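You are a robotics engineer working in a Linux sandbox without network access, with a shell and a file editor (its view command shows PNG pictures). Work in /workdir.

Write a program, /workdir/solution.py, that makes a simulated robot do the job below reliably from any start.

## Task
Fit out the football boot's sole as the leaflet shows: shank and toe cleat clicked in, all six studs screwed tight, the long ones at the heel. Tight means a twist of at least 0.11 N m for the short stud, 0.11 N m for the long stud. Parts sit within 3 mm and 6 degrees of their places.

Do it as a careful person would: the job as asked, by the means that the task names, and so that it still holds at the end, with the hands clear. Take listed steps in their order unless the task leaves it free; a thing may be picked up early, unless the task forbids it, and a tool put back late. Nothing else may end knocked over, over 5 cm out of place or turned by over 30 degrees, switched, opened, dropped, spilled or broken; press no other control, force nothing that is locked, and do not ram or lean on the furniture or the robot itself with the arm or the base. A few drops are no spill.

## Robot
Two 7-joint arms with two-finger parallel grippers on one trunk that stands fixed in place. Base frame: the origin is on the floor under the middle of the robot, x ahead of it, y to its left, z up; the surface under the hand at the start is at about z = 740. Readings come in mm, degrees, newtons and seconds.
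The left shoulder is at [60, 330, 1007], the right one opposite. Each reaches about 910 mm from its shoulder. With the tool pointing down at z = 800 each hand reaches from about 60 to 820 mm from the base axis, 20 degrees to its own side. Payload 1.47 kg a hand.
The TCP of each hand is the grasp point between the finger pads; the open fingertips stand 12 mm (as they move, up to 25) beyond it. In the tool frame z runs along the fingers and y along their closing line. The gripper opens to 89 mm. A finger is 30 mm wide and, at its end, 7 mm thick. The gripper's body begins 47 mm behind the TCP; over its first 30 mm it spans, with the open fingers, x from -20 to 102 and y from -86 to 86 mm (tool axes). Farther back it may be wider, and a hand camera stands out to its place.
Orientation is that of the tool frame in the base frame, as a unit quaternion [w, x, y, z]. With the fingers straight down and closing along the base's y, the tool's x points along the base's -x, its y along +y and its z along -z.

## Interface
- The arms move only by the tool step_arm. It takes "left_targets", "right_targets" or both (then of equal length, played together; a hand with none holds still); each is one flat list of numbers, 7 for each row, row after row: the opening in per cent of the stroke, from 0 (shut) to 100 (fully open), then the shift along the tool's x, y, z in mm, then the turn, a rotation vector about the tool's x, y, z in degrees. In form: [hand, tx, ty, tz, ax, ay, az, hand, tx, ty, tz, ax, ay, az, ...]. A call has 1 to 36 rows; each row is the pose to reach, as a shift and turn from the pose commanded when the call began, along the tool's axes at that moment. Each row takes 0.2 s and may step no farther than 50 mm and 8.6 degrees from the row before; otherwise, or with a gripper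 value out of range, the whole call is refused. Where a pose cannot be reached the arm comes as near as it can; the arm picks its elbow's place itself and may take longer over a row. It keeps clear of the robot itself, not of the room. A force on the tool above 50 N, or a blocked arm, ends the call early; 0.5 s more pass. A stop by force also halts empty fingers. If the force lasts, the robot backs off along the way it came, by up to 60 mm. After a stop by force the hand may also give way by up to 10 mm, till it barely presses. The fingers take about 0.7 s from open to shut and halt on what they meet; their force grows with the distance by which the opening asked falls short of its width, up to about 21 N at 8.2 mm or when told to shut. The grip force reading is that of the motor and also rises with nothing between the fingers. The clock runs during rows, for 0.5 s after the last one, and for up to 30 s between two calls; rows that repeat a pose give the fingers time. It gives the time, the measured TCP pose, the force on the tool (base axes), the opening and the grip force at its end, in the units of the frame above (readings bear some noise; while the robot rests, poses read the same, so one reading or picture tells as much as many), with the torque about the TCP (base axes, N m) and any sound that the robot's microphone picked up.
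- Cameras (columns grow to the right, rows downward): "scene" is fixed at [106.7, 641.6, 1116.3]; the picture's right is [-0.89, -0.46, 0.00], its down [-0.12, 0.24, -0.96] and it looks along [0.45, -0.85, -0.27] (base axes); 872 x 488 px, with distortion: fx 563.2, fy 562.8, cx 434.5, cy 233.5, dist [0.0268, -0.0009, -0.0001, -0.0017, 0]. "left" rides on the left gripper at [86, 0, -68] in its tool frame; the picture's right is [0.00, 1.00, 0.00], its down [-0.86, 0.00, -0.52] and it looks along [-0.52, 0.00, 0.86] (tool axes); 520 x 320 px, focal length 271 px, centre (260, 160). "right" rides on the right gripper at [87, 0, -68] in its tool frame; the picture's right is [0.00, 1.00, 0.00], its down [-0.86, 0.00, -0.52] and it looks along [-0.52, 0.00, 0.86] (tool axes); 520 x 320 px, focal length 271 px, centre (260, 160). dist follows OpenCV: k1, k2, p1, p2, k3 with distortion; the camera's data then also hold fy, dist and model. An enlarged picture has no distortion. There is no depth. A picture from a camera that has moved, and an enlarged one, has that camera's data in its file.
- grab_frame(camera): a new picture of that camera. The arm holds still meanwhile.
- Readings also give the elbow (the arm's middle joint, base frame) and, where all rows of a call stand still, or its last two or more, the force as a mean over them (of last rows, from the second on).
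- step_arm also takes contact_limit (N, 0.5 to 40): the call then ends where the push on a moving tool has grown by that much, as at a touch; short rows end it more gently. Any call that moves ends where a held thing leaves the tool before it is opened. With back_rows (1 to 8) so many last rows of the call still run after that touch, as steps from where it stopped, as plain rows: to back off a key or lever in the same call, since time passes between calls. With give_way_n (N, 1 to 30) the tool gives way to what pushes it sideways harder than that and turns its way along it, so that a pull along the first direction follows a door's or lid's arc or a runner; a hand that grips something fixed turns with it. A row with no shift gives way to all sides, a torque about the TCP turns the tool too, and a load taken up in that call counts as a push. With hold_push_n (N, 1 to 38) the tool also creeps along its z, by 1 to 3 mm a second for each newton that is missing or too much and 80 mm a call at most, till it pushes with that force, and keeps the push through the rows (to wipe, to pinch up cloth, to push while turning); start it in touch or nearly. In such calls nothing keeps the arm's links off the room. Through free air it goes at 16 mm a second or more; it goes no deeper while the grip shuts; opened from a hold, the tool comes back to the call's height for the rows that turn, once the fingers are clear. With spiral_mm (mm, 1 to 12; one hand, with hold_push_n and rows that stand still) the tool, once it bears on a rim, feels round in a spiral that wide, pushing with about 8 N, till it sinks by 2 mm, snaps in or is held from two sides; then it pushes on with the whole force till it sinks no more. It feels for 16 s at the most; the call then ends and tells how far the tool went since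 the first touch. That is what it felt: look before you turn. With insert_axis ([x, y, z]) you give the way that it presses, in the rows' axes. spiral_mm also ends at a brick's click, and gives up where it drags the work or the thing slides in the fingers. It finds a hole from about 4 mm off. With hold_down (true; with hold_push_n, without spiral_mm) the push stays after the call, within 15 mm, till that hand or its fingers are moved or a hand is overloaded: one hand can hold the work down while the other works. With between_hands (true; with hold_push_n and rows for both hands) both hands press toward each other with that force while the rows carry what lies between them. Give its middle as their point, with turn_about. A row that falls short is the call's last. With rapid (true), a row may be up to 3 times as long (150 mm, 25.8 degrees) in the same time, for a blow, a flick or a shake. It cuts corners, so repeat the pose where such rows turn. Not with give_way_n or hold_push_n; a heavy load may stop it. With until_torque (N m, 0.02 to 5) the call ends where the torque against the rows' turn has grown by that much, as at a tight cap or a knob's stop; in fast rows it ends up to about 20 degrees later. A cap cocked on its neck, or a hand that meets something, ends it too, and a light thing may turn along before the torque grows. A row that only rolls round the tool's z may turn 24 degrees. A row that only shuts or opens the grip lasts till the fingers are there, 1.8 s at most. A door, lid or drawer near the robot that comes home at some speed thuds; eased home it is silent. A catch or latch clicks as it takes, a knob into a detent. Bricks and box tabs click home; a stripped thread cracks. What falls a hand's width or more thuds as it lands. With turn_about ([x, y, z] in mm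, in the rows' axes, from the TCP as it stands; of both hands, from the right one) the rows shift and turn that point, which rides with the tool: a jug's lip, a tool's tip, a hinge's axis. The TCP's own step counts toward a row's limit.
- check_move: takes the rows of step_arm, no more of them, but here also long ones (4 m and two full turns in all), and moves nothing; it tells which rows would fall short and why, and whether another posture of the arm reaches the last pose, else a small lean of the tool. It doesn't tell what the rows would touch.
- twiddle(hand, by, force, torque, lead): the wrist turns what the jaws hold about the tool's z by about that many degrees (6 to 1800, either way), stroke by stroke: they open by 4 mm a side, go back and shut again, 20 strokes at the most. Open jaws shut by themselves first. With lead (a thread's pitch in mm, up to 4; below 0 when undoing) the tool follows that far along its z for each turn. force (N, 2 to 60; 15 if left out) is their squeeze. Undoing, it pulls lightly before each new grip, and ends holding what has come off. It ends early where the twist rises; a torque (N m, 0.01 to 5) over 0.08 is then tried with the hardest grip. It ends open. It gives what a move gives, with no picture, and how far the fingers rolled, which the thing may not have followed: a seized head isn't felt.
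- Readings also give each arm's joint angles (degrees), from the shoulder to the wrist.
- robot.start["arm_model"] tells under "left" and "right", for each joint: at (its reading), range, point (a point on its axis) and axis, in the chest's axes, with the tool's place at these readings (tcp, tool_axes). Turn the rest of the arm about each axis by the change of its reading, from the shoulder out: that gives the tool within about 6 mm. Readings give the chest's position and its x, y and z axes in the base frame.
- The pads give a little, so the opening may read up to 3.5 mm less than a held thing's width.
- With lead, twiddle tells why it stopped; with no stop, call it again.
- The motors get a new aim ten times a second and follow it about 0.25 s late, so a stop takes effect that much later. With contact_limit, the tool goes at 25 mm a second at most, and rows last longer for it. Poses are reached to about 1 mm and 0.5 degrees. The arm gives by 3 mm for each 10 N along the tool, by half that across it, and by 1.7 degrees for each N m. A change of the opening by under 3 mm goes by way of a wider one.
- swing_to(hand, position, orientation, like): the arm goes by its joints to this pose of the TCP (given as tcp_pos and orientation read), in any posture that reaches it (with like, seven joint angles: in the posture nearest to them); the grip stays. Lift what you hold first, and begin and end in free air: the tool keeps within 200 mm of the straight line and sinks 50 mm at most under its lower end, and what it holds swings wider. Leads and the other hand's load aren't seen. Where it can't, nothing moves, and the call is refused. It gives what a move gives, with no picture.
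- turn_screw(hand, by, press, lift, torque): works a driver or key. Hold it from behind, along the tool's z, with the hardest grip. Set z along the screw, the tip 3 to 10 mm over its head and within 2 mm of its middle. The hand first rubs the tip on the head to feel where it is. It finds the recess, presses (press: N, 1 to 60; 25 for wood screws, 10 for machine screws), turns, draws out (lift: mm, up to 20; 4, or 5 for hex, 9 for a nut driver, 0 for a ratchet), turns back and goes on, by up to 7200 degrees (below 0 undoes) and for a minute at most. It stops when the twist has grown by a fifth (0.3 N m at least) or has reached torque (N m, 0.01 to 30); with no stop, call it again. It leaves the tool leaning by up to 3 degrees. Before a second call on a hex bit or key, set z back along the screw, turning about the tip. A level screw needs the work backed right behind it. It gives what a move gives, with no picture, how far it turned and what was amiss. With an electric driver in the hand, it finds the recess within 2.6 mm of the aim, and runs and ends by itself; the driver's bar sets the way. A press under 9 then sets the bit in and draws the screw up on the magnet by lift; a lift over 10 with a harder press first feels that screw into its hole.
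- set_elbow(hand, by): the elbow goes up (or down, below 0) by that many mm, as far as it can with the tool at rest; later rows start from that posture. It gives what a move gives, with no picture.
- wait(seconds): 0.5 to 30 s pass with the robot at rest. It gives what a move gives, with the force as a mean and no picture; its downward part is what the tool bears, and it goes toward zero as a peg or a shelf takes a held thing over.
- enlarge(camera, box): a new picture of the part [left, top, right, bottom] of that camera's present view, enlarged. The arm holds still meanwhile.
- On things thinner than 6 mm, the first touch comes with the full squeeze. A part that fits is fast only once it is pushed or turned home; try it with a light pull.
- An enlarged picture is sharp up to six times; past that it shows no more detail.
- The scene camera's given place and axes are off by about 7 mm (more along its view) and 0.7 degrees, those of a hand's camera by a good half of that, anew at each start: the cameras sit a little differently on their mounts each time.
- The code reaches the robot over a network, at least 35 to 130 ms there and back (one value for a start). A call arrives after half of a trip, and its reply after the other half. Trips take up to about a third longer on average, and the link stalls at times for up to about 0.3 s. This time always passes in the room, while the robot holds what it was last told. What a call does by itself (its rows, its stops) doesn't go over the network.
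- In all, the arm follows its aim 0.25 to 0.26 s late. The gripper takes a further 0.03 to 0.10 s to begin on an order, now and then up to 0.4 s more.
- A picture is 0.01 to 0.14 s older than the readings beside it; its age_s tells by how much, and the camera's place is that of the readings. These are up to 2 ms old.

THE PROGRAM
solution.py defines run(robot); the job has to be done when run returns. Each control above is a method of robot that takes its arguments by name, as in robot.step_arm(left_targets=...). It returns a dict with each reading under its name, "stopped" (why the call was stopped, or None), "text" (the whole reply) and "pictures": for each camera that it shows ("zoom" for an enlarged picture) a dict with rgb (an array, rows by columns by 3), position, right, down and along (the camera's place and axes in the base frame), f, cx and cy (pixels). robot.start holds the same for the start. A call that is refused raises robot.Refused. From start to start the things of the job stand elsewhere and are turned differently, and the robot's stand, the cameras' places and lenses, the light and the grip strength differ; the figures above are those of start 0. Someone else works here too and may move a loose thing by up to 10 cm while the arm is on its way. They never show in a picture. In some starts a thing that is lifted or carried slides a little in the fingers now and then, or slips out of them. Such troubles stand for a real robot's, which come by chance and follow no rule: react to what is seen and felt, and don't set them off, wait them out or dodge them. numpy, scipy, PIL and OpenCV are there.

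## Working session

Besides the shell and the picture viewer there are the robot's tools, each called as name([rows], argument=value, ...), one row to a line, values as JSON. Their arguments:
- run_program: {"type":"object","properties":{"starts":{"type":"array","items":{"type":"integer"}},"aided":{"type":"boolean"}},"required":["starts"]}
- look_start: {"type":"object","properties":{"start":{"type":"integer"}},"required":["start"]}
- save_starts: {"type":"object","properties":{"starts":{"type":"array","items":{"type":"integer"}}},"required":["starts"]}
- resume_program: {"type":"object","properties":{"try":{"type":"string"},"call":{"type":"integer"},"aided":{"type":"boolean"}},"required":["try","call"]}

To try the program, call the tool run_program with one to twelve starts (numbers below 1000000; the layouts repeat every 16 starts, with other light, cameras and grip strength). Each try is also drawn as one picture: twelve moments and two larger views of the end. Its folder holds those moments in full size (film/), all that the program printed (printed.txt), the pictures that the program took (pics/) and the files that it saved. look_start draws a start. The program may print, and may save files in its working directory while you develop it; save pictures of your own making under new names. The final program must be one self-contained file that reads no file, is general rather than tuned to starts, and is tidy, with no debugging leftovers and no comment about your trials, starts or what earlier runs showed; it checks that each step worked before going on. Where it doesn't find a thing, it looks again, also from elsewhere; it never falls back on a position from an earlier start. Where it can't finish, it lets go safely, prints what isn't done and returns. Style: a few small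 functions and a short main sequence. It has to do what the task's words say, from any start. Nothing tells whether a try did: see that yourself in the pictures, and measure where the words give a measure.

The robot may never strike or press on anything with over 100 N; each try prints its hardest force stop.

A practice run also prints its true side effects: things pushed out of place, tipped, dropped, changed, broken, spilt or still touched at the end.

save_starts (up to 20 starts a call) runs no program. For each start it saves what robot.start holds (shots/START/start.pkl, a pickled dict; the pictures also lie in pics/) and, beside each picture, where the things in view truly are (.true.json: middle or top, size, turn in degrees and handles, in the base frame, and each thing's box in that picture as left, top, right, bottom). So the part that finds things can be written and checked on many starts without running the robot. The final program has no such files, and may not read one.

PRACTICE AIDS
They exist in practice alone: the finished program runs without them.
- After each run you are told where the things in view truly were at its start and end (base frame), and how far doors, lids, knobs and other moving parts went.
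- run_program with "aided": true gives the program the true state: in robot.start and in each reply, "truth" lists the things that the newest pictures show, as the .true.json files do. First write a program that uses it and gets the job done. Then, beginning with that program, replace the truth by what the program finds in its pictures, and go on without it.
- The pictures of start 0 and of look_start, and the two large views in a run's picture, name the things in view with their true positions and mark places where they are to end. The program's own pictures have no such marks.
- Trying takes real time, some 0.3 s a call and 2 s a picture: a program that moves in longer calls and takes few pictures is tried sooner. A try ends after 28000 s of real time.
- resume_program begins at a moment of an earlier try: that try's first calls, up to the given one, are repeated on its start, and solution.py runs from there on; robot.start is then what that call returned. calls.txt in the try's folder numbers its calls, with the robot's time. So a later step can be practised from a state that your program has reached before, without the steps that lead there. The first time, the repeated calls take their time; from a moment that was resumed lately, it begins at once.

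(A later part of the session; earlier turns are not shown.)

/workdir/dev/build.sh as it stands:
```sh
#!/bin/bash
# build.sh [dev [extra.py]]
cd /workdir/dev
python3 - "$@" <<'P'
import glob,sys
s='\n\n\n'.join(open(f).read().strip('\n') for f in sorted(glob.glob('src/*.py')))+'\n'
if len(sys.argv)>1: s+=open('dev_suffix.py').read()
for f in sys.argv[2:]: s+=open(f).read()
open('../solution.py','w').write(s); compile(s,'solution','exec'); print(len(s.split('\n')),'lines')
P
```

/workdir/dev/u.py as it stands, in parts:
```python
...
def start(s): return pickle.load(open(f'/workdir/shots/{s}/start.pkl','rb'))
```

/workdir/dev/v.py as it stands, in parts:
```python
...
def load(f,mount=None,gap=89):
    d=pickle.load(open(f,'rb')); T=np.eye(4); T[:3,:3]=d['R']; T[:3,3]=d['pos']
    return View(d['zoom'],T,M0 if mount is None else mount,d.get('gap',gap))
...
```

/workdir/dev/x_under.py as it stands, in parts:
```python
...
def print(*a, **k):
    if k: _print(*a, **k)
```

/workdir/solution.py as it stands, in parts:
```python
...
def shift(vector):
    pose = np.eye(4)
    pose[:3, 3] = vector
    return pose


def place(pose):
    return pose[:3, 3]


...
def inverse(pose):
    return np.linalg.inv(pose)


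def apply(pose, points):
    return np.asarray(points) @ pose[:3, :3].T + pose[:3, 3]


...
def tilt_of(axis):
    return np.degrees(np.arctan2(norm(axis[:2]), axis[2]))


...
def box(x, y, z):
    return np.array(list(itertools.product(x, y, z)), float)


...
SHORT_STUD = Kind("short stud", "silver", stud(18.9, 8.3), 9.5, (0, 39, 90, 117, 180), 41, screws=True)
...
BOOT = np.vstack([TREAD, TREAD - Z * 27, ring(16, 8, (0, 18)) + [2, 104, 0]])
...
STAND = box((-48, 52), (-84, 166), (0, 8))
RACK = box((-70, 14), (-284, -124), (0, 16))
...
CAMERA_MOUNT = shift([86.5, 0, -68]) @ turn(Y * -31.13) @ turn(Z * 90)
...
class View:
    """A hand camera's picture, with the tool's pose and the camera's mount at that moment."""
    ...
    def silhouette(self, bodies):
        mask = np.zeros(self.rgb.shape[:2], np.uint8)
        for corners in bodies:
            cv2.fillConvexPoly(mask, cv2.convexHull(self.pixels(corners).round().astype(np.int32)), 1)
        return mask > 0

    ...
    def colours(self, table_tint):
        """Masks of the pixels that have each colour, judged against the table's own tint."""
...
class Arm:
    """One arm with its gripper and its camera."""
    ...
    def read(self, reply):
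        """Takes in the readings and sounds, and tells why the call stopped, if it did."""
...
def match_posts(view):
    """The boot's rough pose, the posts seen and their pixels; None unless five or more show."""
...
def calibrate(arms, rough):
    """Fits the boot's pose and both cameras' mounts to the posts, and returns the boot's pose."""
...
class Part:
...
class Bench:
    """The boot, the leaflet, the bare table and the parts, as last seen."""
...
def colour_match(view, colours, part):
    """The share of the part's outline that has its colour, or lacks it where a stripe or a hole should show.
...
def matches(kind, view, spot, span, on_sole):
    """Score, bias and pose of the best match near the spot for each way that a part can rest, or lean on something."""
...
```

resume_program(try="031_start247", call=193)

```text
start 247: the program crashed; ended at 398 s after 20 calls; force stops 0; side effects: none; picture: runs/033_start247/film.png
truly, at the start (base frame, mm): forefoot rail middle [535.0, 281.0, 744.0], turned 109.0 degrees; forefoot rail middle [523.0, 134.0, 744.0], turned 133.0 degrees; heel bridge middle [761.0, 231.0, 744.0], turned -64.0 degrees; arch shank middle [686.0, 327.0, 746.0], turned -122.0 degrees; toe cleat middle [786.0, 122.0, 747.0], turned 103.0 degrees; short stud middle [493.0, -59.0, 750.0], turned -178.0 degrees; short stud middle [529.0, -315.0, 750.0], turned 162.0 degrees; short stud middle [639.0, -179.0, 760.0], turned -56.0 degrees; short stud middle [639.0, -225.0, 760.0], turned -39.0 degrees; long stud middle [480.0, -236.0, 752.0], turned -95.0 degrees; long stud middle [639.0, -271.0, 762.0], turned -5.0 degrees
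truly, at the end (base frame, mm): forefoot rail middle [639.0, -24.0, 877.0], turned 88.0 degrees; forefoot rail middle [668.0, -21.0, 877.0], turned 90.0 degrees; heel bridge middle [761.0, 231.0, 744.0], turned -64.0 degrees; arch shank middle [645.0, 42.0, 879.0], turned 90.0 degrees; toe cleat middle [641.0, -77.0, 880.0], turned 89.0 degrees; short stud middle [493.0, -59.0, 750.0], turned -178.0 degrees; short stud middle [529.0, -315.0, 750.0], turned 162.0 degrees; short stud middle [639.0, -179.0, 760.0], turned -56.0 degrees; short stud middle [639.0, -225.0, 760.0], turned -39.0 degrees; long stud middle [480.0, -236.0, 752.0], turned -95.0 degrees; long stud middle [639.0, -271.0, 762.0], turned -5.0 degrees; leaflet middle [929.0, 147.0, 873.0], turned -93.0 degrees
Traceback (most recent call last):
  File "solution.py", line 1470, in run
    bench = Bench(calibrate(arms, shift([643., -21, 740])))
                  ~~~~~~~~~^^^^^^^^^^^^^^^^^^^^^^^^^^^^^^^
  File "solution.py", line 724, in calibrate
    sightings = [sightings_of_posts(arm, rough) for arm in arms]
                 ~~~~~~~~~~~~~~~~~~^^^^^^^^^^^^
  File "solution.py", line 718, in sightings_of_posts
    raise Failed(f"the {arm.side} camera could not be calibrated")
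<run_path>.Failed: the left camera could not be calibrated
```

save_starts(starts=[247])

```text
shots/247: start.pkl, pics/000_scene.true.json, pics/000_right.true.json, pics/000_left.true.json
```

```bash
cd /workdir/dev; sed -n 7,35p src/c_view.py; ls ../runs/031_start247/pics/*.png | head -18 | xargs -n1 basename | tr '\n' ' '; cat $(ls ../runs/031_start247/pics/*zoom.json | head -1) | tr -d '\n '
```

```text
class View:
    """A hand camera's picture, with the tool's pose and the camera's mount at that moment."""

    def __init__(self, picture, tool, mount, gap):
        self.rgb, self.tool, self.mount = picture["rgb"], tool, mount
        self.focal, self.centre = picture["f"], np.array([picture["cx"], picture["cy"]])
        self.fingers = [apply(tool, box(*ranges)) for ranges in fingers(gap)]
        self.covers = [faces(corners) for corners in self.fingers]
        self.light = cv2.GaussianBlur(np.log(self.rgb.astype(np.float32) + 8), (0, 0), 1.0)
        self.tint = self.light[..., [0, 2]] - self.light[..., [1]]
        self.fields = {}

    @property
    def camera(self):
        return self.tool @ self.mount

    def pixels(self, points):
        local = apply(inverse(self.camera), points)
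        return self.centre + self.focal * local[..., :2] / np.maximum(local[..., 2:], 1)

    def on_level(self, pixels, z):
        """Where the rays through these pixels meet the level z."""
        camera = self.camera
        rays = (np.asarray(pixels) - self.centre) / self.focal @ camera[:3, :2].T + camera[:3, 2]
        return place(camera) + rays * (z - camera[2, 3]) / np.minimum(rays[..., 2:], -1e-3)

    def pixels_per_mm(self, point):
        return self.focal / apply(inverse(self.camera), point)[2]

000_left.png 000_right.png 000_scene.png 006_left.png 009_zoom.png 011_zoom.png 014_zoom.png 016_zoom.png 019_zoom.png 026_zoom.png 028_zoom.png 031_zoom.png 033_zoom.png 036_zoom.png 041_left.png 042_zoom.png 043_zoom.png 044_zoom.png {"position":[554.0,-15.7,1053.2],"right":[-0.3703,0.9289,-0.0027],"down":[0.7958,0.3187,0.5149],"along":[0.4792,0.1885,-0.8573],"f":446.9,"cx":255.1,"cy":221.0,"age_s":0.051}
```

```bash
cd /workdir/dev; cat > t92.py <<'P'
import pickle,json
exec(open('solution_032.py').read())
st=pickle.load(open('../shots/247/start.pkl','rb'))
class R: start=st
arms=[Arm(R,'left'),Arm(R,'right')]
def cam(p):
    T=np.eye(4); T[:3,:3]=Rotation.from_matrix(np.array([p['right'],p['down'],p['along']]).T).as_matrix(); T[:3,3]=p['position']; return T
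N={'left':(9,11,14,16,19),'right':(26,28,31,33,36)}
def sightings_of_posts(arm,boot):
    given=inverse(arm.tool)@cam(st['pictures'][arm.side]); out=[]
    for n in N[arm.side]:
        f=f'../runs/031_start247/pics/{n:03d}_zoom'; p=json.load(open(f+'.json')); p['rgb']=cv2.imread(f+'.png')[...,::-1].copy()
        v=View(p,cam(p)@inverse(given),CAMERA_MOUNT,89); out.append((v,*match_posts(v)[1:]))
    return out
boot=calibrate(arms,shift([643.,-21,740])); print(place(boot))
s=open('../solution.py').read()
s=s.replace("    bench = Bench(calibrate(arms, shift([643., -21, 740])))\n",f"    bench = Bench(np.array({boot.tolist()}))\n    left.mount = np.array({arms[0].mount.tolist()})\n    right.mount = np.array({arms[1].mount.tolist()})\n")
open('../solution.py','w').write(s); compile(s,'s','exec')
P
timeout 60 python3 t92.py
```

```text
[643.1911246  -20.82961648 739.8336301 ]
```

resume_program(try="031_start247", call=193)

```text
start 247: the program ran to its end; ended at 577 s after 97 calls; force stops 0; side effects: none; picture: runs/035_start247/film.png
truly, at the start (base frame, mm): forefoot rail middle [535.0, 281.0, 744.0], turned 109.0 degrees; forefoot rail middle [523.0, 134.0, 744.0], turned 133.0 degrees; heel bridge middle [761.0, 231.0, 744.0], turned -64.0 degrees; arch shank middle [686.0, 327.0, 746.0], turned -122.0 degrees; toe cleat middle [786.0, 122.0, 747.0], turned 103.0 degrees; short stud middle [493.0, -59.0, 750.0], turned -178.0 degrees; short stud middle [529.0, -315.0, 750.0], turned 162.0 degrees; short stud middle [639.0, -179.0, 760.0], turned -56.0 degrees; short stud middle [639.0, -225.0, 760.0], turned -39.0 degrees; long stud middle [480.0, -236.0, 752.0], turned -95.0 degrees; long stud middle [639.0, -271.0, 762.0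], turned -5.0 degrees
truly, at the end (base frame, mm): forefoot rail middle [618.0, -21.0, 877.0], turned 90.0 degrees; forefoot rail middle [668.0, -21.0, 877.0], turned 90.0 degrees; heel bridge middle [761.0, 231.0, 744.0], turned -64.0 degrees; arch shank middle [645.0, 42.0, 879.0], turned 90.0 degrees; toe cleat middle [641.0, -77.0, 880.0], turned 89.0 degrees; short stud middle [493.0, -59.0, 750.0], turned -178.0 degrees; short stud middle [529.0, -315.0, 750.0], turned 162.0 degrees; short stud middle [639.0, -179.0, 760.0], turned -56.0 degrees; short stud middle [639.0, -225.0, 760.0], turned -39.0 degrees; long stud middle [480.0, -236.0, 752.0], turned -95.0 degrees; long stud middle [639.0, -271.0, 762.0], turned -5.0 degrees
[643.2 -20.8 739.8]
Trying again: the fingers cannot get at the forefoot rail.
drag right [638.1 -23.5 877.9] [-3.9  0.8  0. ]
```

```bash
cd /workdir/dev; ./build.sh; cmp ../solution.py solution_032.py && echo same; grep -n "print(\|open(\|#" ../solution.py | cut -c1-150; python3 -m pyflakes ../solution.py 2>&1 | head
```

```text
1459 lines
same
27:# ---------------------------------------------------------------- poses
93:# ---------------------------------------------------------------- shapes
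169:# ---------------------------------------------------------------- the parts
185:        # A stud lies, and is gripped, where its hexagon shows corners.
222:# ---------------------------------------------------------------- the boot on its stand
223:# Its origin is on the table under the middle of the four forefoot posts, with y towards the heel.
243:# What the leaflet shows, in its order: each part with the place of its underside and its turn.
250:# ---------------------------------------------------------------- the gripper, in its tool frame
289:# ---------------------------------------------------------------- pictures
437:# ---------------------------------------------------------------- the arms
663:# ---------------------------------------------------------------- finding the boot, and how the cameras sit
745:# ---------------------------------------------------------------- what lies on the table
885:        # A stud on its head passes for an upright one more easily than the other way round.
975:# ---------------------------------------------------------------- choosing how to move a part
1172:# ---------------------------------------------------------------- handling the parts
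1356:        # Any higher and the fingers ride up the stud's cone; any lower and they sweep against the shank.
1427:            print(f"Trying again: {trouble}.")
1457:        print(f"Stopped, as {trouble}. Not done: {', '.join(kind.name for kind, *_ in to_do)}.")
python3.13: No module named pyflakes
```

run_program(starts=[250,251,252,253,254,255,256,257,258,259,260,263])

```text
start 250: the program ran to its end; ended at 1706 s after 543 calls; force stops 0; side effects: none; picture: runs/036_start250/film.png
truly, at the start (base frame, mm): forefoot rail middle [562.0, 124.0, 744.0], turned 9.0 degrees; forefoot rail middle [367.0, 381.0, 744.0], turned -150.0 degrees; heel bridge middle [340.0, 221.0, 744.0], turned -90.0 degrees; arch shank middle [683.0, 339.0, 746.0], turned 171.0 degrees; toe cleat middle [551.0, 307.0, 747.0], turned -103.0 degrees; short stud middle [292.0, 32.0, 750.0], turned -95.0 degrees; short stud middle [418.0, -266.0, 750.0], turned 109.0 degrees; short stud middle [557.0, -110.0, 750.0], turned 140.0 degrees; short stud middle [554.0, -44.0, 750.0], turned 96.0 degrees; long stud middle [256.0, -154.0, 752.0], turned 99.0 degrees; long stud middle [628.0, -108.0, 752.0], turned 9.0 degrees
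truly, at the end (base frame, mm): forefoot rail middle [468.0, 29.0, 877.0], turned -90.0 degrees; forefoot rail middle [419.0, 29.0, 877.0], turned 90.0 degrees; heel bridge middle [445.0, 136.0, 877.0], turned 0.0 degrees; arch shank middle [445.0, 92.0, 879.0], turned -90.0 degrees; toe cleat middle [441.0, -27.0, 880.0], turned -90.0 degrees; short stud middle [418.0, 53.0, 885.0], turned 163.0 degrees; short stud middle [467.0, 53.0, 885.0], turned -72.0 degrees; short stud middle [418.0, 5.0, 885.0], turned 44.0 degrees; short stud middle [468.0, 5.0, 885.0], turned -15.0 degrees; long stud middle [465.0, 136.0, 887.0], turned 45.0 degrees; long stud middle [425.0, 136.0, 887.0], turned -105.0 degrees; red scrap tray middle [475.0, 740.0, 760.0], turned -90.0 degrees; new roughing drum middle [315.0, 780.0, 758.0], turned -90.0 degrees
Trying again: the shank did not come up.

start 251: the program ran to its end; ended at 1676 s after 504 calls; force stops 0; side effects: none; picture: runs/036_start251/film.png
truly, at the start (base frame, mm): forefoot rail middle [472.0, 196.0, 744.0], turned -39.0 degrees; forefoot rail middle [716.0, 9.0, 744.0], turned 178.0 degrees; heel bridge middle [549.0, 265.0, 744.0], turned -85.0 degrees; arch shank middle [661.0, 193.0, 746.0], turned 109.0 degrees; toe cleat middle [696.0, 131.0, 747.0], turned -146.0 degrees; short stud middle [449.0, -60.0, 750.0], turned -39.0 degrees; short stud middle [541.0, -271.0, 760.0], turned -73.0 degrees; short stud middle [657.0, -128.0, 750.0], turned -92.0 degrees; short stud middle [703.0, -123.0, 750.0], turned 53.0 degrees; long stud middle [541.0, -225.0, 762.0], turned -22.0 degrees; long stud middle [706.0, -270.0, 752.0], turned 55.0 degrees
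truly, at the end (base frame, mm): forefoot rail middle [618.0, -21.0, 877.0], turned -90.0 degrees; forefoot rail middle [568.0, -21.0, 877.0], turned 90.0 degrees; heel bridge middle [595.0, 86.0, 877.0], turned 0.0 degrees; arch shank middle [595.0, 42.0, 879.0], turned 90.0 degrees; toe cleat middle [591.0, -77.0, 880.0], turned -90.0 degrees; short stud middle [569.0, -45.0, 885.0], turned 166.0 degrees; short stud middle [569.0, 3.0, 885.0], turned -136.0 degrees; short stud middle [617.0, 3.0, 885.0], turned 44.0 degrees; short stud middle [617.0, -45.0, 885.0], turned -78.0 degrees; long stud middle [615.0, 86.0, 887.0], turned 163.0 degrees; long stud middle [574.0, 86.0, 887.0], turned -14.0 degrees; new roughing drum middle [465.0, 730.0, 758.0], turned -90.0 degrees; red scrap tray middle [625.0, 690.0, 760.0], turned -90.0 degrees

start 252: the program ran to its end; ended at 1658 s after 515 calls; force stops 0; side effects: none; picture: runs/036_start252/film.png
truly, at the start (base frame, mm): forefoot rail middle [347.0, 145.0, 744.0], turned -144.0 degrees; forefoot rail middle [585.0, 212.0, 744.0], turned -150.0 degrees; heel bridge middle [413.0, 229.0, 744.0], turned -113.0 degrees; arch shank middle [610.0, 307.0, 746.0], turned -166.0 degrees; toe cleat middle [666.0, 278.0, 747.0], turned 39.0 degrees; short stud middle [353.0, -10.0, 750.0], turned -120.0 degrees; short stud middle [411.0, -252.0, 750.0], turned -105.0 degrees; short stud middle [415.0, -46.0, 750.0], turned -8.0 degrees; short stud middle [489.0, -175.0, 760.0], turned -39.0 degrees; long stud middle [350.0, -169.0, 752.0], turned 76.0 degrees; long stud middle [529.0, -228.0, 749.0], turned -62.0 degrees
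truly, at the end (base frame, mm): forefoot rail middle [469.0, 29.0, 877.0], turned 90.0 degrees; forefoot rail middle [518.0, 29.0, 877.0], turned 90.0 degrees; heel bridge middle [495.0, 136.0, 877.0], turned 180.0 degrees; arch shank middle [495.0, 92.0, 879.0], turned 90.0 degrees; toe cleat middle [491.0, -27.0, 880.0], turned 90.0 degrees; short stud middle [468.0, 5.0, 885.0], turned 107.0 degrees; short stud middle [517.0, 5.0, 885.0], turned -162.0 degrees; short stud middle [517.0, 53.0, 885.0], turned 44.0 degrees; short stud middle [468.0, 53.0, 885.0], turned -136.0 degrees; long stud middle [474.0, 136.0, 887.0], turned -14.0 degrees; long stud middle [515.0, 136.0, 887.0], turned -146.0 degrees; red scrap tray middle [525.0, 740.0, 760.0], turned -90.0 degrees

start 253: the program ran to its end; ended at 2161 s after 823 calls; force stops 0; side effects: fb stud5 on the floor; picture: runs/036_start253/film.png
truly, at the start (base frame, mm): forefoot rail middle [399.0, -41.0, 744.0], turned -103.0 degrees; forefoot rail middle [333.0, 176.0, 744.0], turned -58.0 degrees; heel bridge middle [419.0, 135.0, 744.0], turned -95.0 degrees; arch shank middle [709.0, 123.0, 746.0], turned 159.0 degrees; toe cleat middle [562.0, 185.0, 747.0], turned -106.0 degrees; short stud middle [354.0, -159.0, 750.0], turned 25.0 degrees; short stud middle [392.0, -286.0, 748.0], turned 175.0 degrees; short stud middle [589.0, -168.0, 750.0], turned 41.0 degrees; short stud middle [547.0, -198.0, 750.0], turned -172.0 degrees; long stud middle [339.0, -306.0, 752.0], turned 101.0 degrees; long stud middle [470.0, -382.0, 749.0], turned -20.0 degrees; leaflet middle [719.0, -162.0, 873.0], turned -89.0 degrees
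truly, at the end (base frame, mm): forefoot rail middle [468.0, -71.0, 877.0], turned -90.0 degrees; forefoot rail middle [518.0, -71.0, 877.0], turned -90.0 degrees; heel bridge middle [494.0, 36.0, 877.0], turned 0.0 degrees; arch shank middle [495.0, -8.0, 879.0], turned 90.0 degrees; toe cleat middle [491.0, -127.0, 880.0], turned -90.0 degrees; short stud middle [469.0, -47.0, 885.0], turned -163.0 degrees; short stud middle [518.0, -47.0, 885.0], turned 47.0 degrees; short stud middle [469.0, -95.0, 885.0], turned -136.0 degrees; short stud middle [518.0, -95.0, 885.0], turned 165.0 degrees; long stud middle [474.0, 36.0, 887.0], turned 47.0 degrees; red scrap tray middle [525.0, 640.0, 760.0], turned -90.0 degrees; new roughing drum middle [365.0, 680.0, 758.0], turned -90.0 degrees; spindle guard middle [508.0, 880.0, 847.0], turned -90.0 degrees
Trying again: the shank is not clicked in.
Trying again: the short stud is not where it was expected.
Trying again: the right arm was stopped: stopped in row 9 (right hand): the held thing left the tool; the commanded pose is now the measured one.
Stopped, as no long stud was found. Not done: long stud.

start 254: the program ran to its end; ended at 1654 s after 518 calls; force stops 0; side effects: none; picture: runs/036_start254/film.png
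truly, at the start (base frame, mm): forefoot rail middle [657.0, -140.0, 744.0], turned 97.0 degrees; forefoot rail middle [361.0, 36.0, 744.0], turned 17.0 degrees; heel bridge middle [588.0, 107.0, 744.0], turned -121.0 degrees; arch shank middle [656.0, 45.0, 746.0], turned 75.0 degrees; toe cleat middle [666.0, -18.0, 747.0], turned -111.0 degrees; short stud middle [461.0, -277.0, 750.0], turned -55.0 degrees; short stud middle [512.0, -416.0, 750.0], turned -111.0 degrees; short stud middle [683.0, -219.0, 750.0], turned -96.0 degrees; short stud middle [645.0, -232.0, 750.0], turned -89.0 degrees; long stud middle [344.0, -242.0, 752.0], turned 9.0 degrees; long stud middle [670.0, -399.0, 752.0], turned -40.0 degrees
truly, at the end (base frame, mm): forefoot rail middle [568.0, -121.0, 877.0], turned 90.0 degrees; forefoot rail middle [519.0, -121.0, 877.0], turned 90.0 degrees; heel bridge middle [545.0, -13.0, 877.0], turned -180.0 degrees; arch shank middle [545.0, -58.0, 879.0], turned 90.0 degrees; toe cleat middle [541.0, -177.0, 880.0], turned -90.0 degrees; short stud middle [519.0, -97.0, 885.0], turned -136.0 degrees; short stud middle [568.0, -97.0, 885.0], turned 103.0 degrees; short stud middle [519.0, -145.0, 885.0], turned 166.0 degrees; short stud middle [568.0, -145.0, 885.0], turned 163.0 degrees; long stud middle [566.0, -14.0, 887.0], turned -14.0 degrees; long stud middle [525.0, -14.0, 887.0], turned -135.0 degrees; new roughing drum middle [415.0, 630.0, 758.0], turned -90.0 degrees; red scrap tray middle [575.0, 590.0, 760.0], turned -90.0 degrees; spindle guard middle [558.0, 830.0, 847.0], turned -90.0 degrees; brass brush middle [545.0, 830.0, 844.0], turned -90.0 degrees; worn roughing drum middle [545.0, 830.0, 800.0], turned -90.0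 degrees

start 255: the program ran to its end; ended at 1959 s after 865 calls; force stops 0; side effects: none; picture: runs/036_start255/film.png
truly, at the start (base frame, mm): forefoot rail middle [364.0, 242.0, 744.0], turned 170.0 degrees; forefoot rail middle [306.0, 41.0, 744.0], turned -25.0 degrees; heel bridge middle [535.0, 178.0, 744.0], turned -62.0 degrees; arch shank middle [581.0, 322.0, 746.0], turned 115.0 degrees; toe cleat middle [600.0, 3.0, 747.0], turned -20.0 degrees; short stud middle [355.0, -238.0, 750.0], turned -149.0 degrees; short stud middle [309.0, -257.0, 750.0], turned -128.0 degrees; short stud middle [440.0, -182.0, 748.0], turned -7.0 degrees; short stud middle [543.0, -138.0, 750.0], turned 109.0 degrees; long stud middle [243.0, -287.0, 752.0], turned -83.0 degrees; long stud middle [439.0, -321.0, 762.0], turned -5.0 degrees; leaflet middle [741.0, -38.0, 873.0], turned -87.0 degrees
truly, at the end (base frame, mm): forefoot rail middle [418.0, -71.0, 877.0], turned -90.0 degrees; forefoot rail middle [468.0, -71.0, 877.0], turned -90.0 degrees; heel bridge middle [445.0, 36.0, 877.0], turned 0.0 degrees; arch shank middle [445.0, -8.0, 879.0], turned 90.0 degrees; toe cleat middle [441.0, -127.0, 880.0], turned -90.0 degrees; short stud middle [543.0, -249.0, 750.0], turned 11.0 degrees; short stud middle [468.0, -95.0, 885.0], turned 162.0 degrees; short stud middle [419.0, -47.0, 885.0], turned -42.0 degrees; short stud middle [419.0, -95.0, 885.0], turned -14.0 degrees; long stud middle [243.0, -287.0, 752.0], turned -83.0 degrees; long stud middle [439.0, -321.0, 762.0], turned -5.0 degrees; red scrap tray middle [475.0, 640.0, 760.0], turned -90.0 degrees; new roughing drum middle [315.0, 680.0, 758.0], turned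 -90.0 degrees; spindle guard middle [458.0, 880.0, 847.0], turned -90.0 degrees; brass brush middle [445.0, 880.0, 844.0], turned -90.0 degrees; worn roughing drum middle [445.0, 880.0, 800.0], turned -90.0 degrees
Trying again: the short stud did not come up.
Trying again: the right arm was stopped: stopped in row 2 (right hand): the held thing left the tool; the commanded pose is now the measured one.
Trying again: the short stud is not where it was expected.
Trying again: the short stud is not where it was expected.
Stopped, as no short stud was found. Not done: short stud, long stud, long stud.

start 256: the program ran to its end; ended at 1705 s after 537 calls; force stops 0; side effects: none; picture: runs/036_start256/film.png
truly, at the start (base frame, mm): forefoot rail middle [761.0, 55.0, 744.0], turned 154.0 degrees; forefoot rail middle [522.0, 222.0, 744.0], turned 22.0 degrees; heel bridge middle [501.0, 135.0, 744.0], turned -116.0 degrees; arch shank middle [697.0, 108.0, 746.0], turned 98.0 degrees; toe cleat middle [585.0, 101.0, 747.0], turned 21.0 degrees; short stud middle [405.0, -94.0, 750.0], turned 161.0 degrees; short stud middle [427.0, -332.0, 750.0], turned -177.0 degrees; short stud middle [655.0, -237.0, 750.0], turned 120.0 degrees; short stud middle [589.0, -325.0, 760.0], turned -39.0 degrees; long stud middle [505.0, -322.0, 752.0], turned 131.0 degrees; long stud middle [585.0, -418.0, 752.0], turned -113.0 degrees
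truly, at the end (base frame, mm): forefoot rail middle [617.0, -121.0, 877.0], turned 89.0 degrees; forefoot rail middle [569.0, -121.0, 877.0], turned -90.0 degrees; heel bridge middle [595.0, -13.0, 877.0], turned -180.0 degrees; arch shank middle [595.0, -58.0, 879.0], turned 90.0 degrees; toe cleat middle [591.0, -177.0, 880.0], turned -90.0 degrees; short stud middle [569.0, -145.0, 885.0], turned 45.0 degrees; short stud middle [618.0, -145.0, 885.0], turned 106.0 degrees; short stud middle [569.0, -97.0, 885.0], turned 104.0 degrees; short stud middle [618.0, -97.0, 885.0], turned -151.0 degrees; long stud middle [575.0, -14.0, 887.0], turned 46.0 degrees; long stud middle [616.0, -14.0, 887.0], turned 74.0 degrees; new roughing drum middle [465.0, 630.0, 758.0], turned -90.0 degrees; red scrap tray middle [625.0, 590.0, 760.0], turned -90.0 degrees; brass brush middle [595.0, 830.0, 844.0], turned -90.0 degrees; spindle guard middle [608.0, 830.0, 847.0], turned -90.0 degrees; worn roughing drum middle [595.0, 830.0, 800.0], turned -90.0 degrees
Trying again: the shank is not clicked in.
Trying again: the forefoot rail did not come up.

start 257: the program ran to its end; ended at 1679 s after 518 calls; force stops 0; side effects: none; picture: runs/036_start257/film.png
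truly, at the start (base frame, mm): forefoot rail middle [326.0, 132.0, 744.0], turned -169.0 degrees; forefoot rail middle [290.0, 255.0, 744.0], turned -179.0 degrees; heel bridge middle [396.0, 296.0, 744.0], turned -124.0 degrees; arch shank middle [587.0, 207.0, 746.0], turned -2.0 degrees; toe cleat middle [565.0, 137.0, 747.0], turned -133.0 degrees; short stud middle [287.0, -102.0, 750.0], turned 133.0 degrees; short stud middle [324.0, -242.0, 750.0], turned -141.0 degrees; short stud middle [538.0, -112.0, 750.0], turned -160.0 degrees; short stud middle [439.0, -175.0, 760.0], turned -39.0 degrees; long stud middle [242.0, -115.0, 752.0], turned 154.0 degrees; long stud middle [565.0, -201.0, 752.0], turned 112.0 degrees
truly, at the end (base frame, mm): forefoot rail middle [467.0, 29.0, 877.0], turned 90.0 degrees; forefoot rail middle [419.0, 30.0, 877.0], turned 90.0 degrees; heel bridge middle [445.0, 136.0, 877.0], turned 180.0 degrees; arch shank middle [445.0, 92.0, 879.0], turned -90.0 degrees; toe cleat middle [441.0, -27.0, 880.0], turned -89.0 degrees; short stud middle [467.0, 5.0, 885.0], turned 45.0 degrees; short stud middle [418.0, 53.0, 885.0], turned 106.0 degrees; short stud middle [418.0, 5.0, 885.0], turned 55.0 degrees; short stud middle [467.0, 53.0, 885.0], turned -132.0 degrees; long stud middle [424.0, 136.0, 887.0], turned 107.0 degrees; long stud middle [465.0, 136.0, 887.0], turned 74.0 degrees; red scrap tray middle [475.0, 740.0, 760.0], turned -90.0 degrees; new roughing drum middle [315.0, 780.0, 758.0], turned -90.0 degrees
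Trying again: the forefoot rail did not come up.

start 258: the program ran to its end; ended at 1564 s after 481 calls; force stops 0; side effects: none; picture: runs/036_start258/film.png
truly, at the start (base frame, mm): forefoot rail middle [430.0, 65.0, 744.0], turned -1.0 degrees; forefoot rail middle [462.0, 142.0, 744.0], turned -176.0 degrees; heel bridge middle [527.0, 146.0, 744.0], turned -83.0 degrees; arch shank middle [661.0, 163.0, 746.0], turned 90.0 degrees; toe cleat middle [622.0, 196.0, 747.0], turned 88.0 degrees; short stud middle [541.0, -229.0, 760.0], turned -90.0 degrees; short stud middle [398.0, -298.0, 750.0], turned -164.0 degrees; short stud middle [654.0, -200.0, 750.0], turned 116.0 degrees; short stud middle [589.0, -275.0, 760.0], turned -39.0 degrees; long stud middle [466.0, -255.0, 752.0], turned -87.0 degrees; long stud middle [743.0, -218.0, 752.0], turned 142.0 degrees
truly, at the end (base frame, mm): forefoot rail middle [618.0, -71.0, 877.0], turned 90.0 degrees; forefoot rail middle [568.0, -71.0, 877.0], turned 90.0 degrees; heel bridge middle [595.0, 36.0, 877.0], turned 0.0 degrees; arch shank middle [595.0, -8.0, 879.0], turned 90.0 degrees; toe cleat middle [591.0, -127.0, 880.0], turned 90.0 degrees; short stud middle [617.0, -47.0, 885.0], turned 165.0 degrees; short stud middle [618.0, -95.0, 885.0], turned 107.0 degrees; short stud middle [569.0, -95.0, 885.0], turned -16.0 degrees; short stud middle [568.0, -47.0, 885.0], turned -136.0 degrees; long stud middle [574.0, 36.0, 887.0], turned 164.0 degrees; long stud middle [615.0, 36.0, 887.0], turned 45.0 degrees; red scrap tray middle [625.0, 640.0, 760.0], turned -90.0 degrees

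start 259: the program ran to its end; ended at 1932 s after 609 calls; force stops 0; side effects: none; picture: runs/036_start259/film.png
truly, at the start (base frame, mm): forefoot rail middle [487.0, 172.0, 744.0], turned -175.0 degrees; forefoot rail middle [566.0, 270.0, 744.0], turned 68.0 degrees; heel bridge middle [380.0, 201.0, 744.0], turned -104.0 degrees; arch shank middle [580.0, 179.0, 746.0], turned 77.0 degrees; toe cleat middle [603.0, 69.0, 747.0], turned 180.0 degrees; short stud middle [407.0, -133.0, 748.0], turned -31.0 degrees; short stud middle [410.0, -269.0, 750.0], turned 161.0 degrees; short stud middle [464.0, -130.0, 748.0], turned -2.0 degrees; short stud middle [566.0, -155.0, 750.0], turned 7.0 degrees; long stud middle [441.0, -225.0, 762.0], turned -22.0 degrees; long stud middle [646.0, -205.0, 752.0], turned -135.0 degrees; leaflet middle [808.0, 92.0, 873.0], turned -86.0 degrees
truly, at the end (base frame, mm): forefoot rail middle [469.0, -21.0, 877.0], turned -90.0 degrees; forefoot rail middle [518.0, -20.0, 877.0], turned -90.0 degrees; heel bridge middle [495.0, 86.0, 877.0], turned 0.0 degrees; arch shank middle [495.0, 42.0, 879.0], turned -90.0 degrees; toe cleat middle [491.0, -77.0, 880.0], turned -90.0 degrees; short stud middle [468.0, 3.0, 885.0], turned -123.0 degrees; short stud middle [518.0, -45.0, 885.0], turned 134.0 degrees; short stud middle [517.0, 3.0, 885.0], turned 136.0 degrees; short stud middle [469.0, -45.0, 885.0], turned -75.0 degrees; long stud middle [515.0, 86.0, 887.0], turned -135.0 degrees; long stud middle [474.0, 86.0, 887.0], turned -164.0 degrees; red scrap tray middle [525.0, 690.0, 760.0], turned -90.0 degrees; new roughing drum middle [365.0, 730.0, 758.0], turned -90.0 degrees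; spindle guard middle [508.0, 930.0, 847.0], turned -90.0 degrees

start 260: the program ran to its end; ended at 2029 s after 658 calls; force stops 0; side effects: none; picture: runs/036_start260/film.png
truly, at the start (base frame, mm): forefoot rail middle [337.0, -49.0, 744.0], turned 136.0 degrees; forefoot rail middle [343.0, 124.0, 744.0], turned 64.0 degrees; heel bridge middle [545.0, 152.0, 744.0], turned -98.0 degrees; arch shank middle [612.0, 301.0, 746.0], turned -162.0 degrees; toe cleat middle [548.0, 90.0, 747.0], turned -124.0 degrees; short stud middle [338.0, -119.0, 750.0], turned 107.0 degrees; short stud middle [392.0, -393.0, 750.0], turned -8.0 degrees; short stud middle [491.0, -216.0, 748.0], turned 102.0 degrees; short stud middle [548.0, -286.0, 750.0], turned -157.0 degrees; long stud middle [402.0, -329.0, 749.0], turned 43.0 degrees; long stud middle [489.0, -371.0, 762.0], turned -5.0 degrees
truly, at the end (base frame, mm): forefoot rail middle [517.0, -121.0, 877.0], turned -90.0 degrees; forefoot rail middle [469.0, -121.0, 877.0], turned 90.0 degrees; heel bridge middle [495.0, -14.0, 877.0], turned 0.0 degrees; arch shank middle [495.0, -58.0, 879.0], turned 90.0 degrees; toe cleat middle [491.0, -177.0, 880.0], turned 90.0 degrees; short stud middle [518.0, -145.0, 885.0], turned -14.0 degrees; short stud middle [469.0, -97.0, 885.0], turned -75.0 degrees; short stud middle [518.0, -97.0, 885.0], turned -14.0 degrees; short stud middle [469.0, -145.0, 885.0], turned 106.0 degrees; long stud middle [516.0, -14.0, 887.0], turned -75.0 degrees; long stud middle [475.0, -14.0, 887.0], turned -134.0 degrees; red scrap tray middle [525.0, 590.0, 760.0], turned -90.0 degrees; spindle guard middle [508.0, 830.0, 847.0], turned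 -90.0 degrees
Trying again: the right arm was stopped: stopped in row 11 (right hand): the held thing left the tool; the commanded pose is now the measured one.
Trying again: the toe cleat is not clicked in.

start 263: the program ran to its end; ended at 1755 s after 522 calls; force stops 0; side effects: none; picture: runs/036_start263/film.png
truly, at the start (base frame, mm): forefoot rail middle [535.0, 281.0, 744.0], turned 109.0 degrees; forefoot rail middle [523.0, 134.0, 744.0], turned 133.0 degrees; heel bridge middle [761.0, 231.0, 744.0], turned -64.0 degrees; arch shank middle [686.0, 327.0, 746.0], turned -122.0 degrees; toe cleat middle [786.0, 122.0, 747.0], turned 103.0 degrees; short stud middle [493.0, -59.0, 750.0], turned -178.0 degrees; short stud middle [529.0, -315.0, 750.0], turned 162.0 degrees; short stud middle [639.0, -179.0, 760.0], turned -56.0 degrees; short stud middle [639.0, -225.0, 760.0], turned -39.0 degrees; long stud middle [480.0, -236.0, 752.0], turned -95.0 degrees; long stud middle [639.0, -271.0, 762.0], turned -5.0 degrees; new roughing drum middle [515.0, 730.0, 758.0], turned -90.0 degrees; red scrap tray middle [675.0, 690.0, 760.0], turned -90.0 degrees; clamp flange middle [645.0, 930.0, 862.0], turned -90.0 degrees; brass brush middle [645.0, 930.0, 844.0], turned -90.0 degrees; spindle guard middle [658.0, 930.0, 847.0], turned -90.0 degrees
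truly, at the end (base frame, mm): forefoot rail middle [619.0, -21.0, 877.0], turned 90.0 degrees; forefoot rail middle [667.0, -21.0, 877.0], turned 90.0 degrees; heel bridge middle [645.0, 87.0, 877.0], turned 0.0 degrees; arch shank middle [645.0, 42.0, 879.0], turned 90.0 degrees; toe cleat middle [641.0, -77.0, 880.0], turned 90.0 degrees; short stud middle [668.0, -45.0, 885.0], turned 43.0 degrees; short stud middle [619.0, -45.0, 885.0], turned 105.0 degrees; short stud middle [667.0, 3.0, 885.0], turned 102.0 degrees; short stud middle [618.0, 3.0, 885.0], turned -136.0 degrees; long stud middle [624.0, 86.0, 887.0], turned 103.0 degrees; long stud middle [665.0, 86.0, 887.0], turned -76.0 degrees; red scrap tray middle [675.0, 690.0, 760.0], turned -90.0 degrees
```

```bash
cd /workdir/runs/036_start255; python3 - <<'P'
import cv2,glob,json,numpy as np
P=np.array([543,-249,750.]); ims=[]; wide=[]
for f in sorted(glob.glob('pics/*.json'),key=lambda f:int(f[5:].split('_')[0])):
    if 'scene' in f or 'true' in f: continue
    n=int(f[5:].split('_')[0])
    if n<380: continue
    p=json.load(open(f))
    if 'position' not in p: continue
    d=P-p['position']; z=d@p['along']; u=p['cx']+p['f']*(d@p['right'])/z; v=p['cy']+p['f']*(d@p['down'])/z
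    im=cv2.imread(f[:-4]+'png')
    if z>0 and 0<u<im.shape[1] and 0<v<im.shape[0]:
        r=int(45*p['f']/z); c=cv2.getRectSubPix(im,(2*r,2*r),(u,v)); c=cv2.resize(c,(160,160))
        cv2.putText(c,f[5:-5],(2,12),0,0.45,(0,0,255),1); ims.append(c)
print(len(ims)); ims=ims[:48]; ims+=[ims[0]*0]*(-len(ims)%8)
cv2.imwrite('/workdir/dev/o.png',np.vstack([np.hstack(ims[i:i+8]) for i in range(0,len(ims),8)]))
P
```

```text
80
```

View /workdir/dev/o.png

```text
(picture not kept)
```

View /workdir/runs/036_start255/film.png

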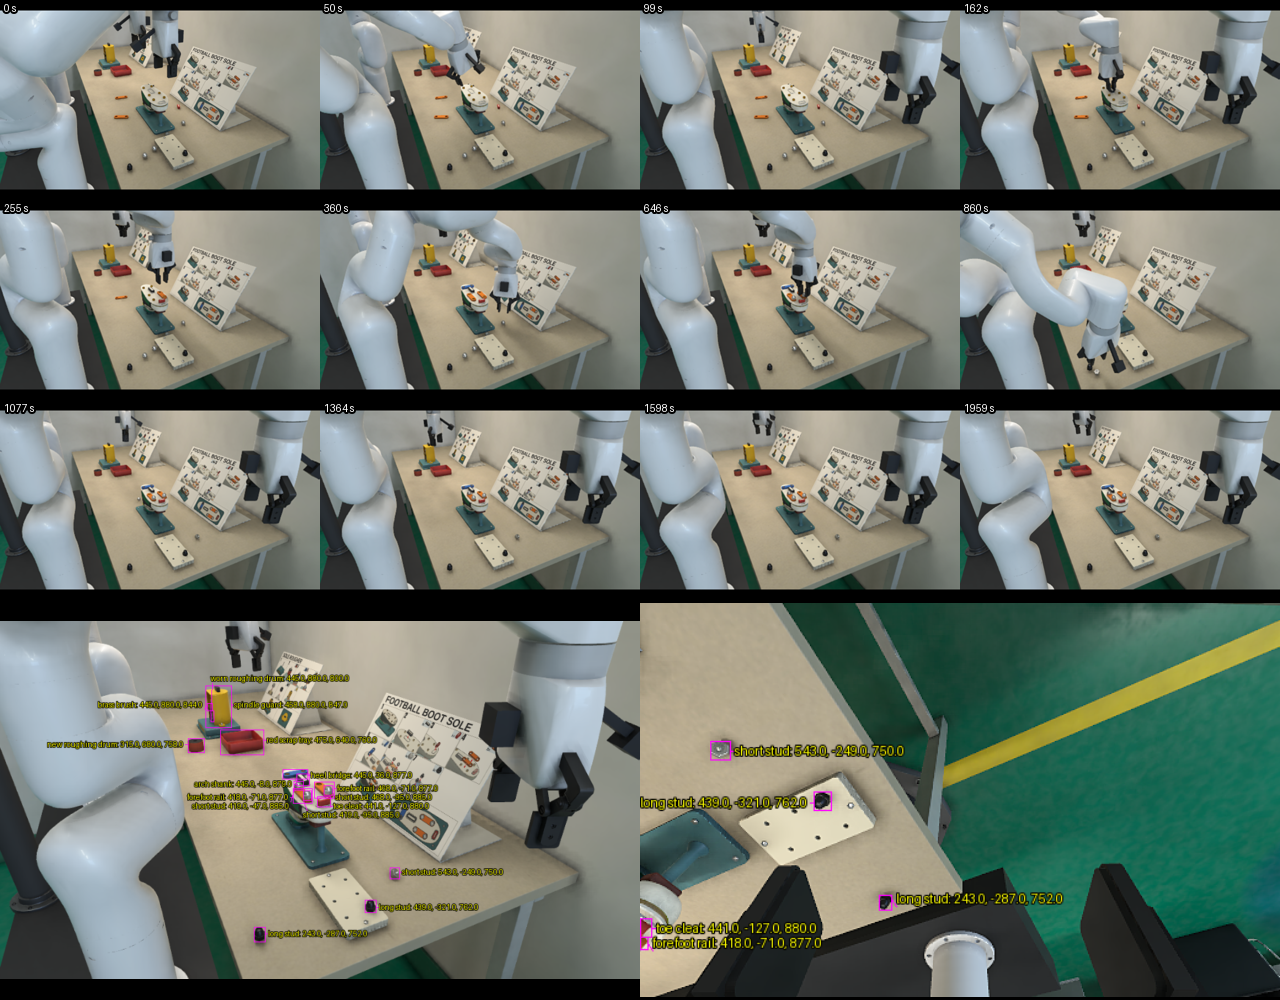

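save_starts(starts=[255])

```text
shots/255: start.pkl, pics/000_scene.true.json, pics/000_right.true.json, pics/000_left.true.json
```

```bash
cd /workdir/dev; sed -n 64,90p src/c_view.py; ls ../runs/036_start255/pics/*.png | xargs -n1 basename | sort -n | head -18 | tr '\n' ' '
```

```text
        return self.fields[blur]

    def colours(self, table_tint):
        """Masks of the pixels that have each colour, judged against the table's own tint."""
        red, blue = np.moveaxis(self.tint - table_tint, -1, 0)
        shade = np.percentile(self.light.mean(2), 75) - self.light.mean(2)
        grey = (abs(red + 0.03) < 0.17) & (abs(blue - 0.08) < 0.2)
        return {"table": (np.hypot(red, blue) < 0.045) & (shade < 0.9), "silver": grey & (shade < 0.85),
                "charcoal": grey & (shade > 0.4), "black": grey & (shade > 0.85),
                "orange": (red > 0.22) & (blue < -0.2), "red": (red > 0.3) & (blue > -0.15),
                "blue": (red < -0.22) & (blue > 0.36)}

    def knots(self, allowed, least):
        """The pixels round which edges run in all directions, as they do on a small part, clearest first."""
        slopes = self.slopes()
        squares = slopes ** 2 / np.sqrt(abs(slopes) ** 2 + 0.04 ** 2).mean(2, keepdims=True) ** 2
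        strength = cv2.GaussianBlur(abs(squares).mean(2), (0, 0), 5.5) - abs(smoothed(squares.mean(2), 5.5))
        rows, columns = np.nonzero((strength == cv2.dilate(strength, np.ones((11, 11)))) & (strength > least) & allowed)
        return np.c_[columns, rows][np.argsort(-strength[rows, columns])]


def share(mask, size):
    """Per pixel, how much of the square round it lies in the mask."""
    return cv2.blur(mask.astype(np.float32), (size, size))


def smoothed(field, blur):
000_left.png 000_right.png 000_scene.png 006_left.png 009_zoom.png 011_zoom.png 014_zoom.png 016_zoom.png 019_zoom.png 026_zoom.png 028_zoom.png 031_zoom.png 033_zoom.png 036_zoom.png 041_left.png 042_zoom.png 043_zoom.png 044_zoom.png 
```

```bash
cd /workdir/dev; cat > t93.py <<'P'
import pickle,json,sys,glob
exec(open('../solution.py').read())
D='../runs/036_start255/pics/'
st=pickle.load(open('../shots/255/start.pkl','rb'))
class R: start=st
arms=[Arm(R,'left'),Arm(R,'right')]
def cam(p):
    T=np.eye(4); T[:3,:3]=Rotation.from_matrix(np.array([p['right'],p['down'],p['along']]).T).as_matrix(); T[:3,3]=p['position']; return T
def load(arm,name):
    given=inverse(arm.tool)@cam(st['pictures'][arm.side]); p=json.load(open(D+name+'.json')); p['rgb']=cv2.imread(D+name+'.png')[...,::-1].copy()
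    return View(p,cam(p)@inverse(given),arm.mount,89)
N={'left':(9,11,14,16,19),'right':(26,28,31,33,36)}
def sightings_of_posts(arm,boot):
    vs=[load(arm,f'{n:03d}_zoom') for n in N[arm.side]]; return [(v,*match_posts(v)[1:]) for v in vs]
boot=calibrate(arms,shift([443.,-71,740])); arm=arms[1]
view=load(arm,sorted(f[len(D):-4] for f in glob.glob(D+'0*_right.png'))[1])
hidden = view.silhouette([*view.fingers, apply(boot, BOOT)]); stands = view.silhouette([apply(boot, body) for body in (STAND, RACK)])
around = view.silhouette([apply(boot, box((-130, 110), (-120, 300), (0,)))]); tint=np.median(view.tint[around & ~hidden & ~stands], axis=0)
for n in sys.argv[1:]:
    v=load(arm,n+'_zoom'); col=v.colours(tint); ms=matches(SHORT_STUD,v,np.array([543,-249,boot[2,3]]),15,False)
    s,_,p=max(ms,key=first); m=v.silhouette([apply(p,SHORT_STUD.corners)]); t=(v.tint-tint)[m]; sh=(np.percentile(v.light.mean(2),75)-v.light.mean(2))[m]
    q=lambda x:np.percentile(x,(10,50,90)).round(2)
    print(n,' '.join(f'{tilt_of(p[:3,2]):.0f}:{s:.2f}/{colour_match(v,col,Part(SHORT_STUD,p)):.2f}' for s,_,p in ms),'r',q(t[:,0]),'b',q(t[:,1]),'sh',q(sh),flush=True)
print(tint)
P
export OMP_NUM_THREADS=1 OPENBLAS_NUM_THREADS=1; (timeout 45 python3 t93.py 407 410 413 421 573 & timeout 45 python3 t93.py 589 628 649 652 673; wait)
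```

```text
407 0:0.26/0.99 39:0.31/1.00 90:0.21/1.00 117:0.24/0.99 180:0.24/0.99 r [-0.14 -0.08 -0.01] b [0.01 0.12 0.22] sh [0.16 0.28 0.62]
589 0:0.33/0.87 39:0.37/0.89 90:0.24/0.87 117:0.27/0.91 180:0.25/0.87 r [-0.19 -0.15 -0.01] b [0.01 0.22 0.28] sh [0.03 0.16 0.57]
410 0:0.34/0.98 39:0.34/0.99 90:0.18/0.98 117:0.24/0.98 180:0.29/0.98 r [-0.12 -0.09 -0.03] b [0.03 0.11 0.16] sh [0.14 0.36 0.46]
628 0:0.19/0.96 39:0.26/0.96 90:0.20/0.97 117:0.23/1.00 180:0.20/1.00 r [-0.12 -0.03 -0.  ] b [-0.    0.03  0.2 ] sh [0.09 0.27 0.56]
413 0:0.19/1.00 39:0.32/1.00 90:0.23/1.00 117:0.19/1.00 180:0.24/1.00 r [-0.11 -0.05 -0.01] b [0.01 0.08 0.14] sh [0.15 0.26 0.42]
649 0:0.30/0.88 39:0.45/0.94 90:0.24/0.95 117:0.25/0.97 180:0.21/0.87 r [-0.19 -0.17 -0.04] b [0.05 0.25 0.27] sh [-0.07  0.02  0.38]
421 0:0.22/0.76 39:0.36/0.78 90:0.22/0.78 117:0.23/0.77 180:0.23/0.78 r [-0.19 -0.1  -0.02] b [0.   0.15 0.3 ] sh [-0.02  0.21  0.44]
652 0:0.25/0.48 39:0.40/0.42 90:0.25/0.48 117:0.31/0.49 180:0.23/0.47 r [-0.21 -0.19 -0.05] b [0.06 0.29 0.31] sh [-0.41 -0.28  0.31]
573 0:0.21/0.91 39:0.23/0.93 90:0.19/0.96 117:0.27/0.92 180:0.15/0.90 r [-0.11 -0.04 -0.02] b [0.   0.04 0.14] sh [0.03 0.33 0.79]
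[ 0.09134817 -0.1950593 ]
673 0:0.29/0.56 39:0.40/0.57 90:0.24/0.56 117:0.25/0.59 180:0.18/0.63 r [-0.2  -0.16 -0.01] b [0.01 0.24 0.3 ] sh [-0.12  0.05  0.61]
[ 0.09134817 -0.1950593 ]
```

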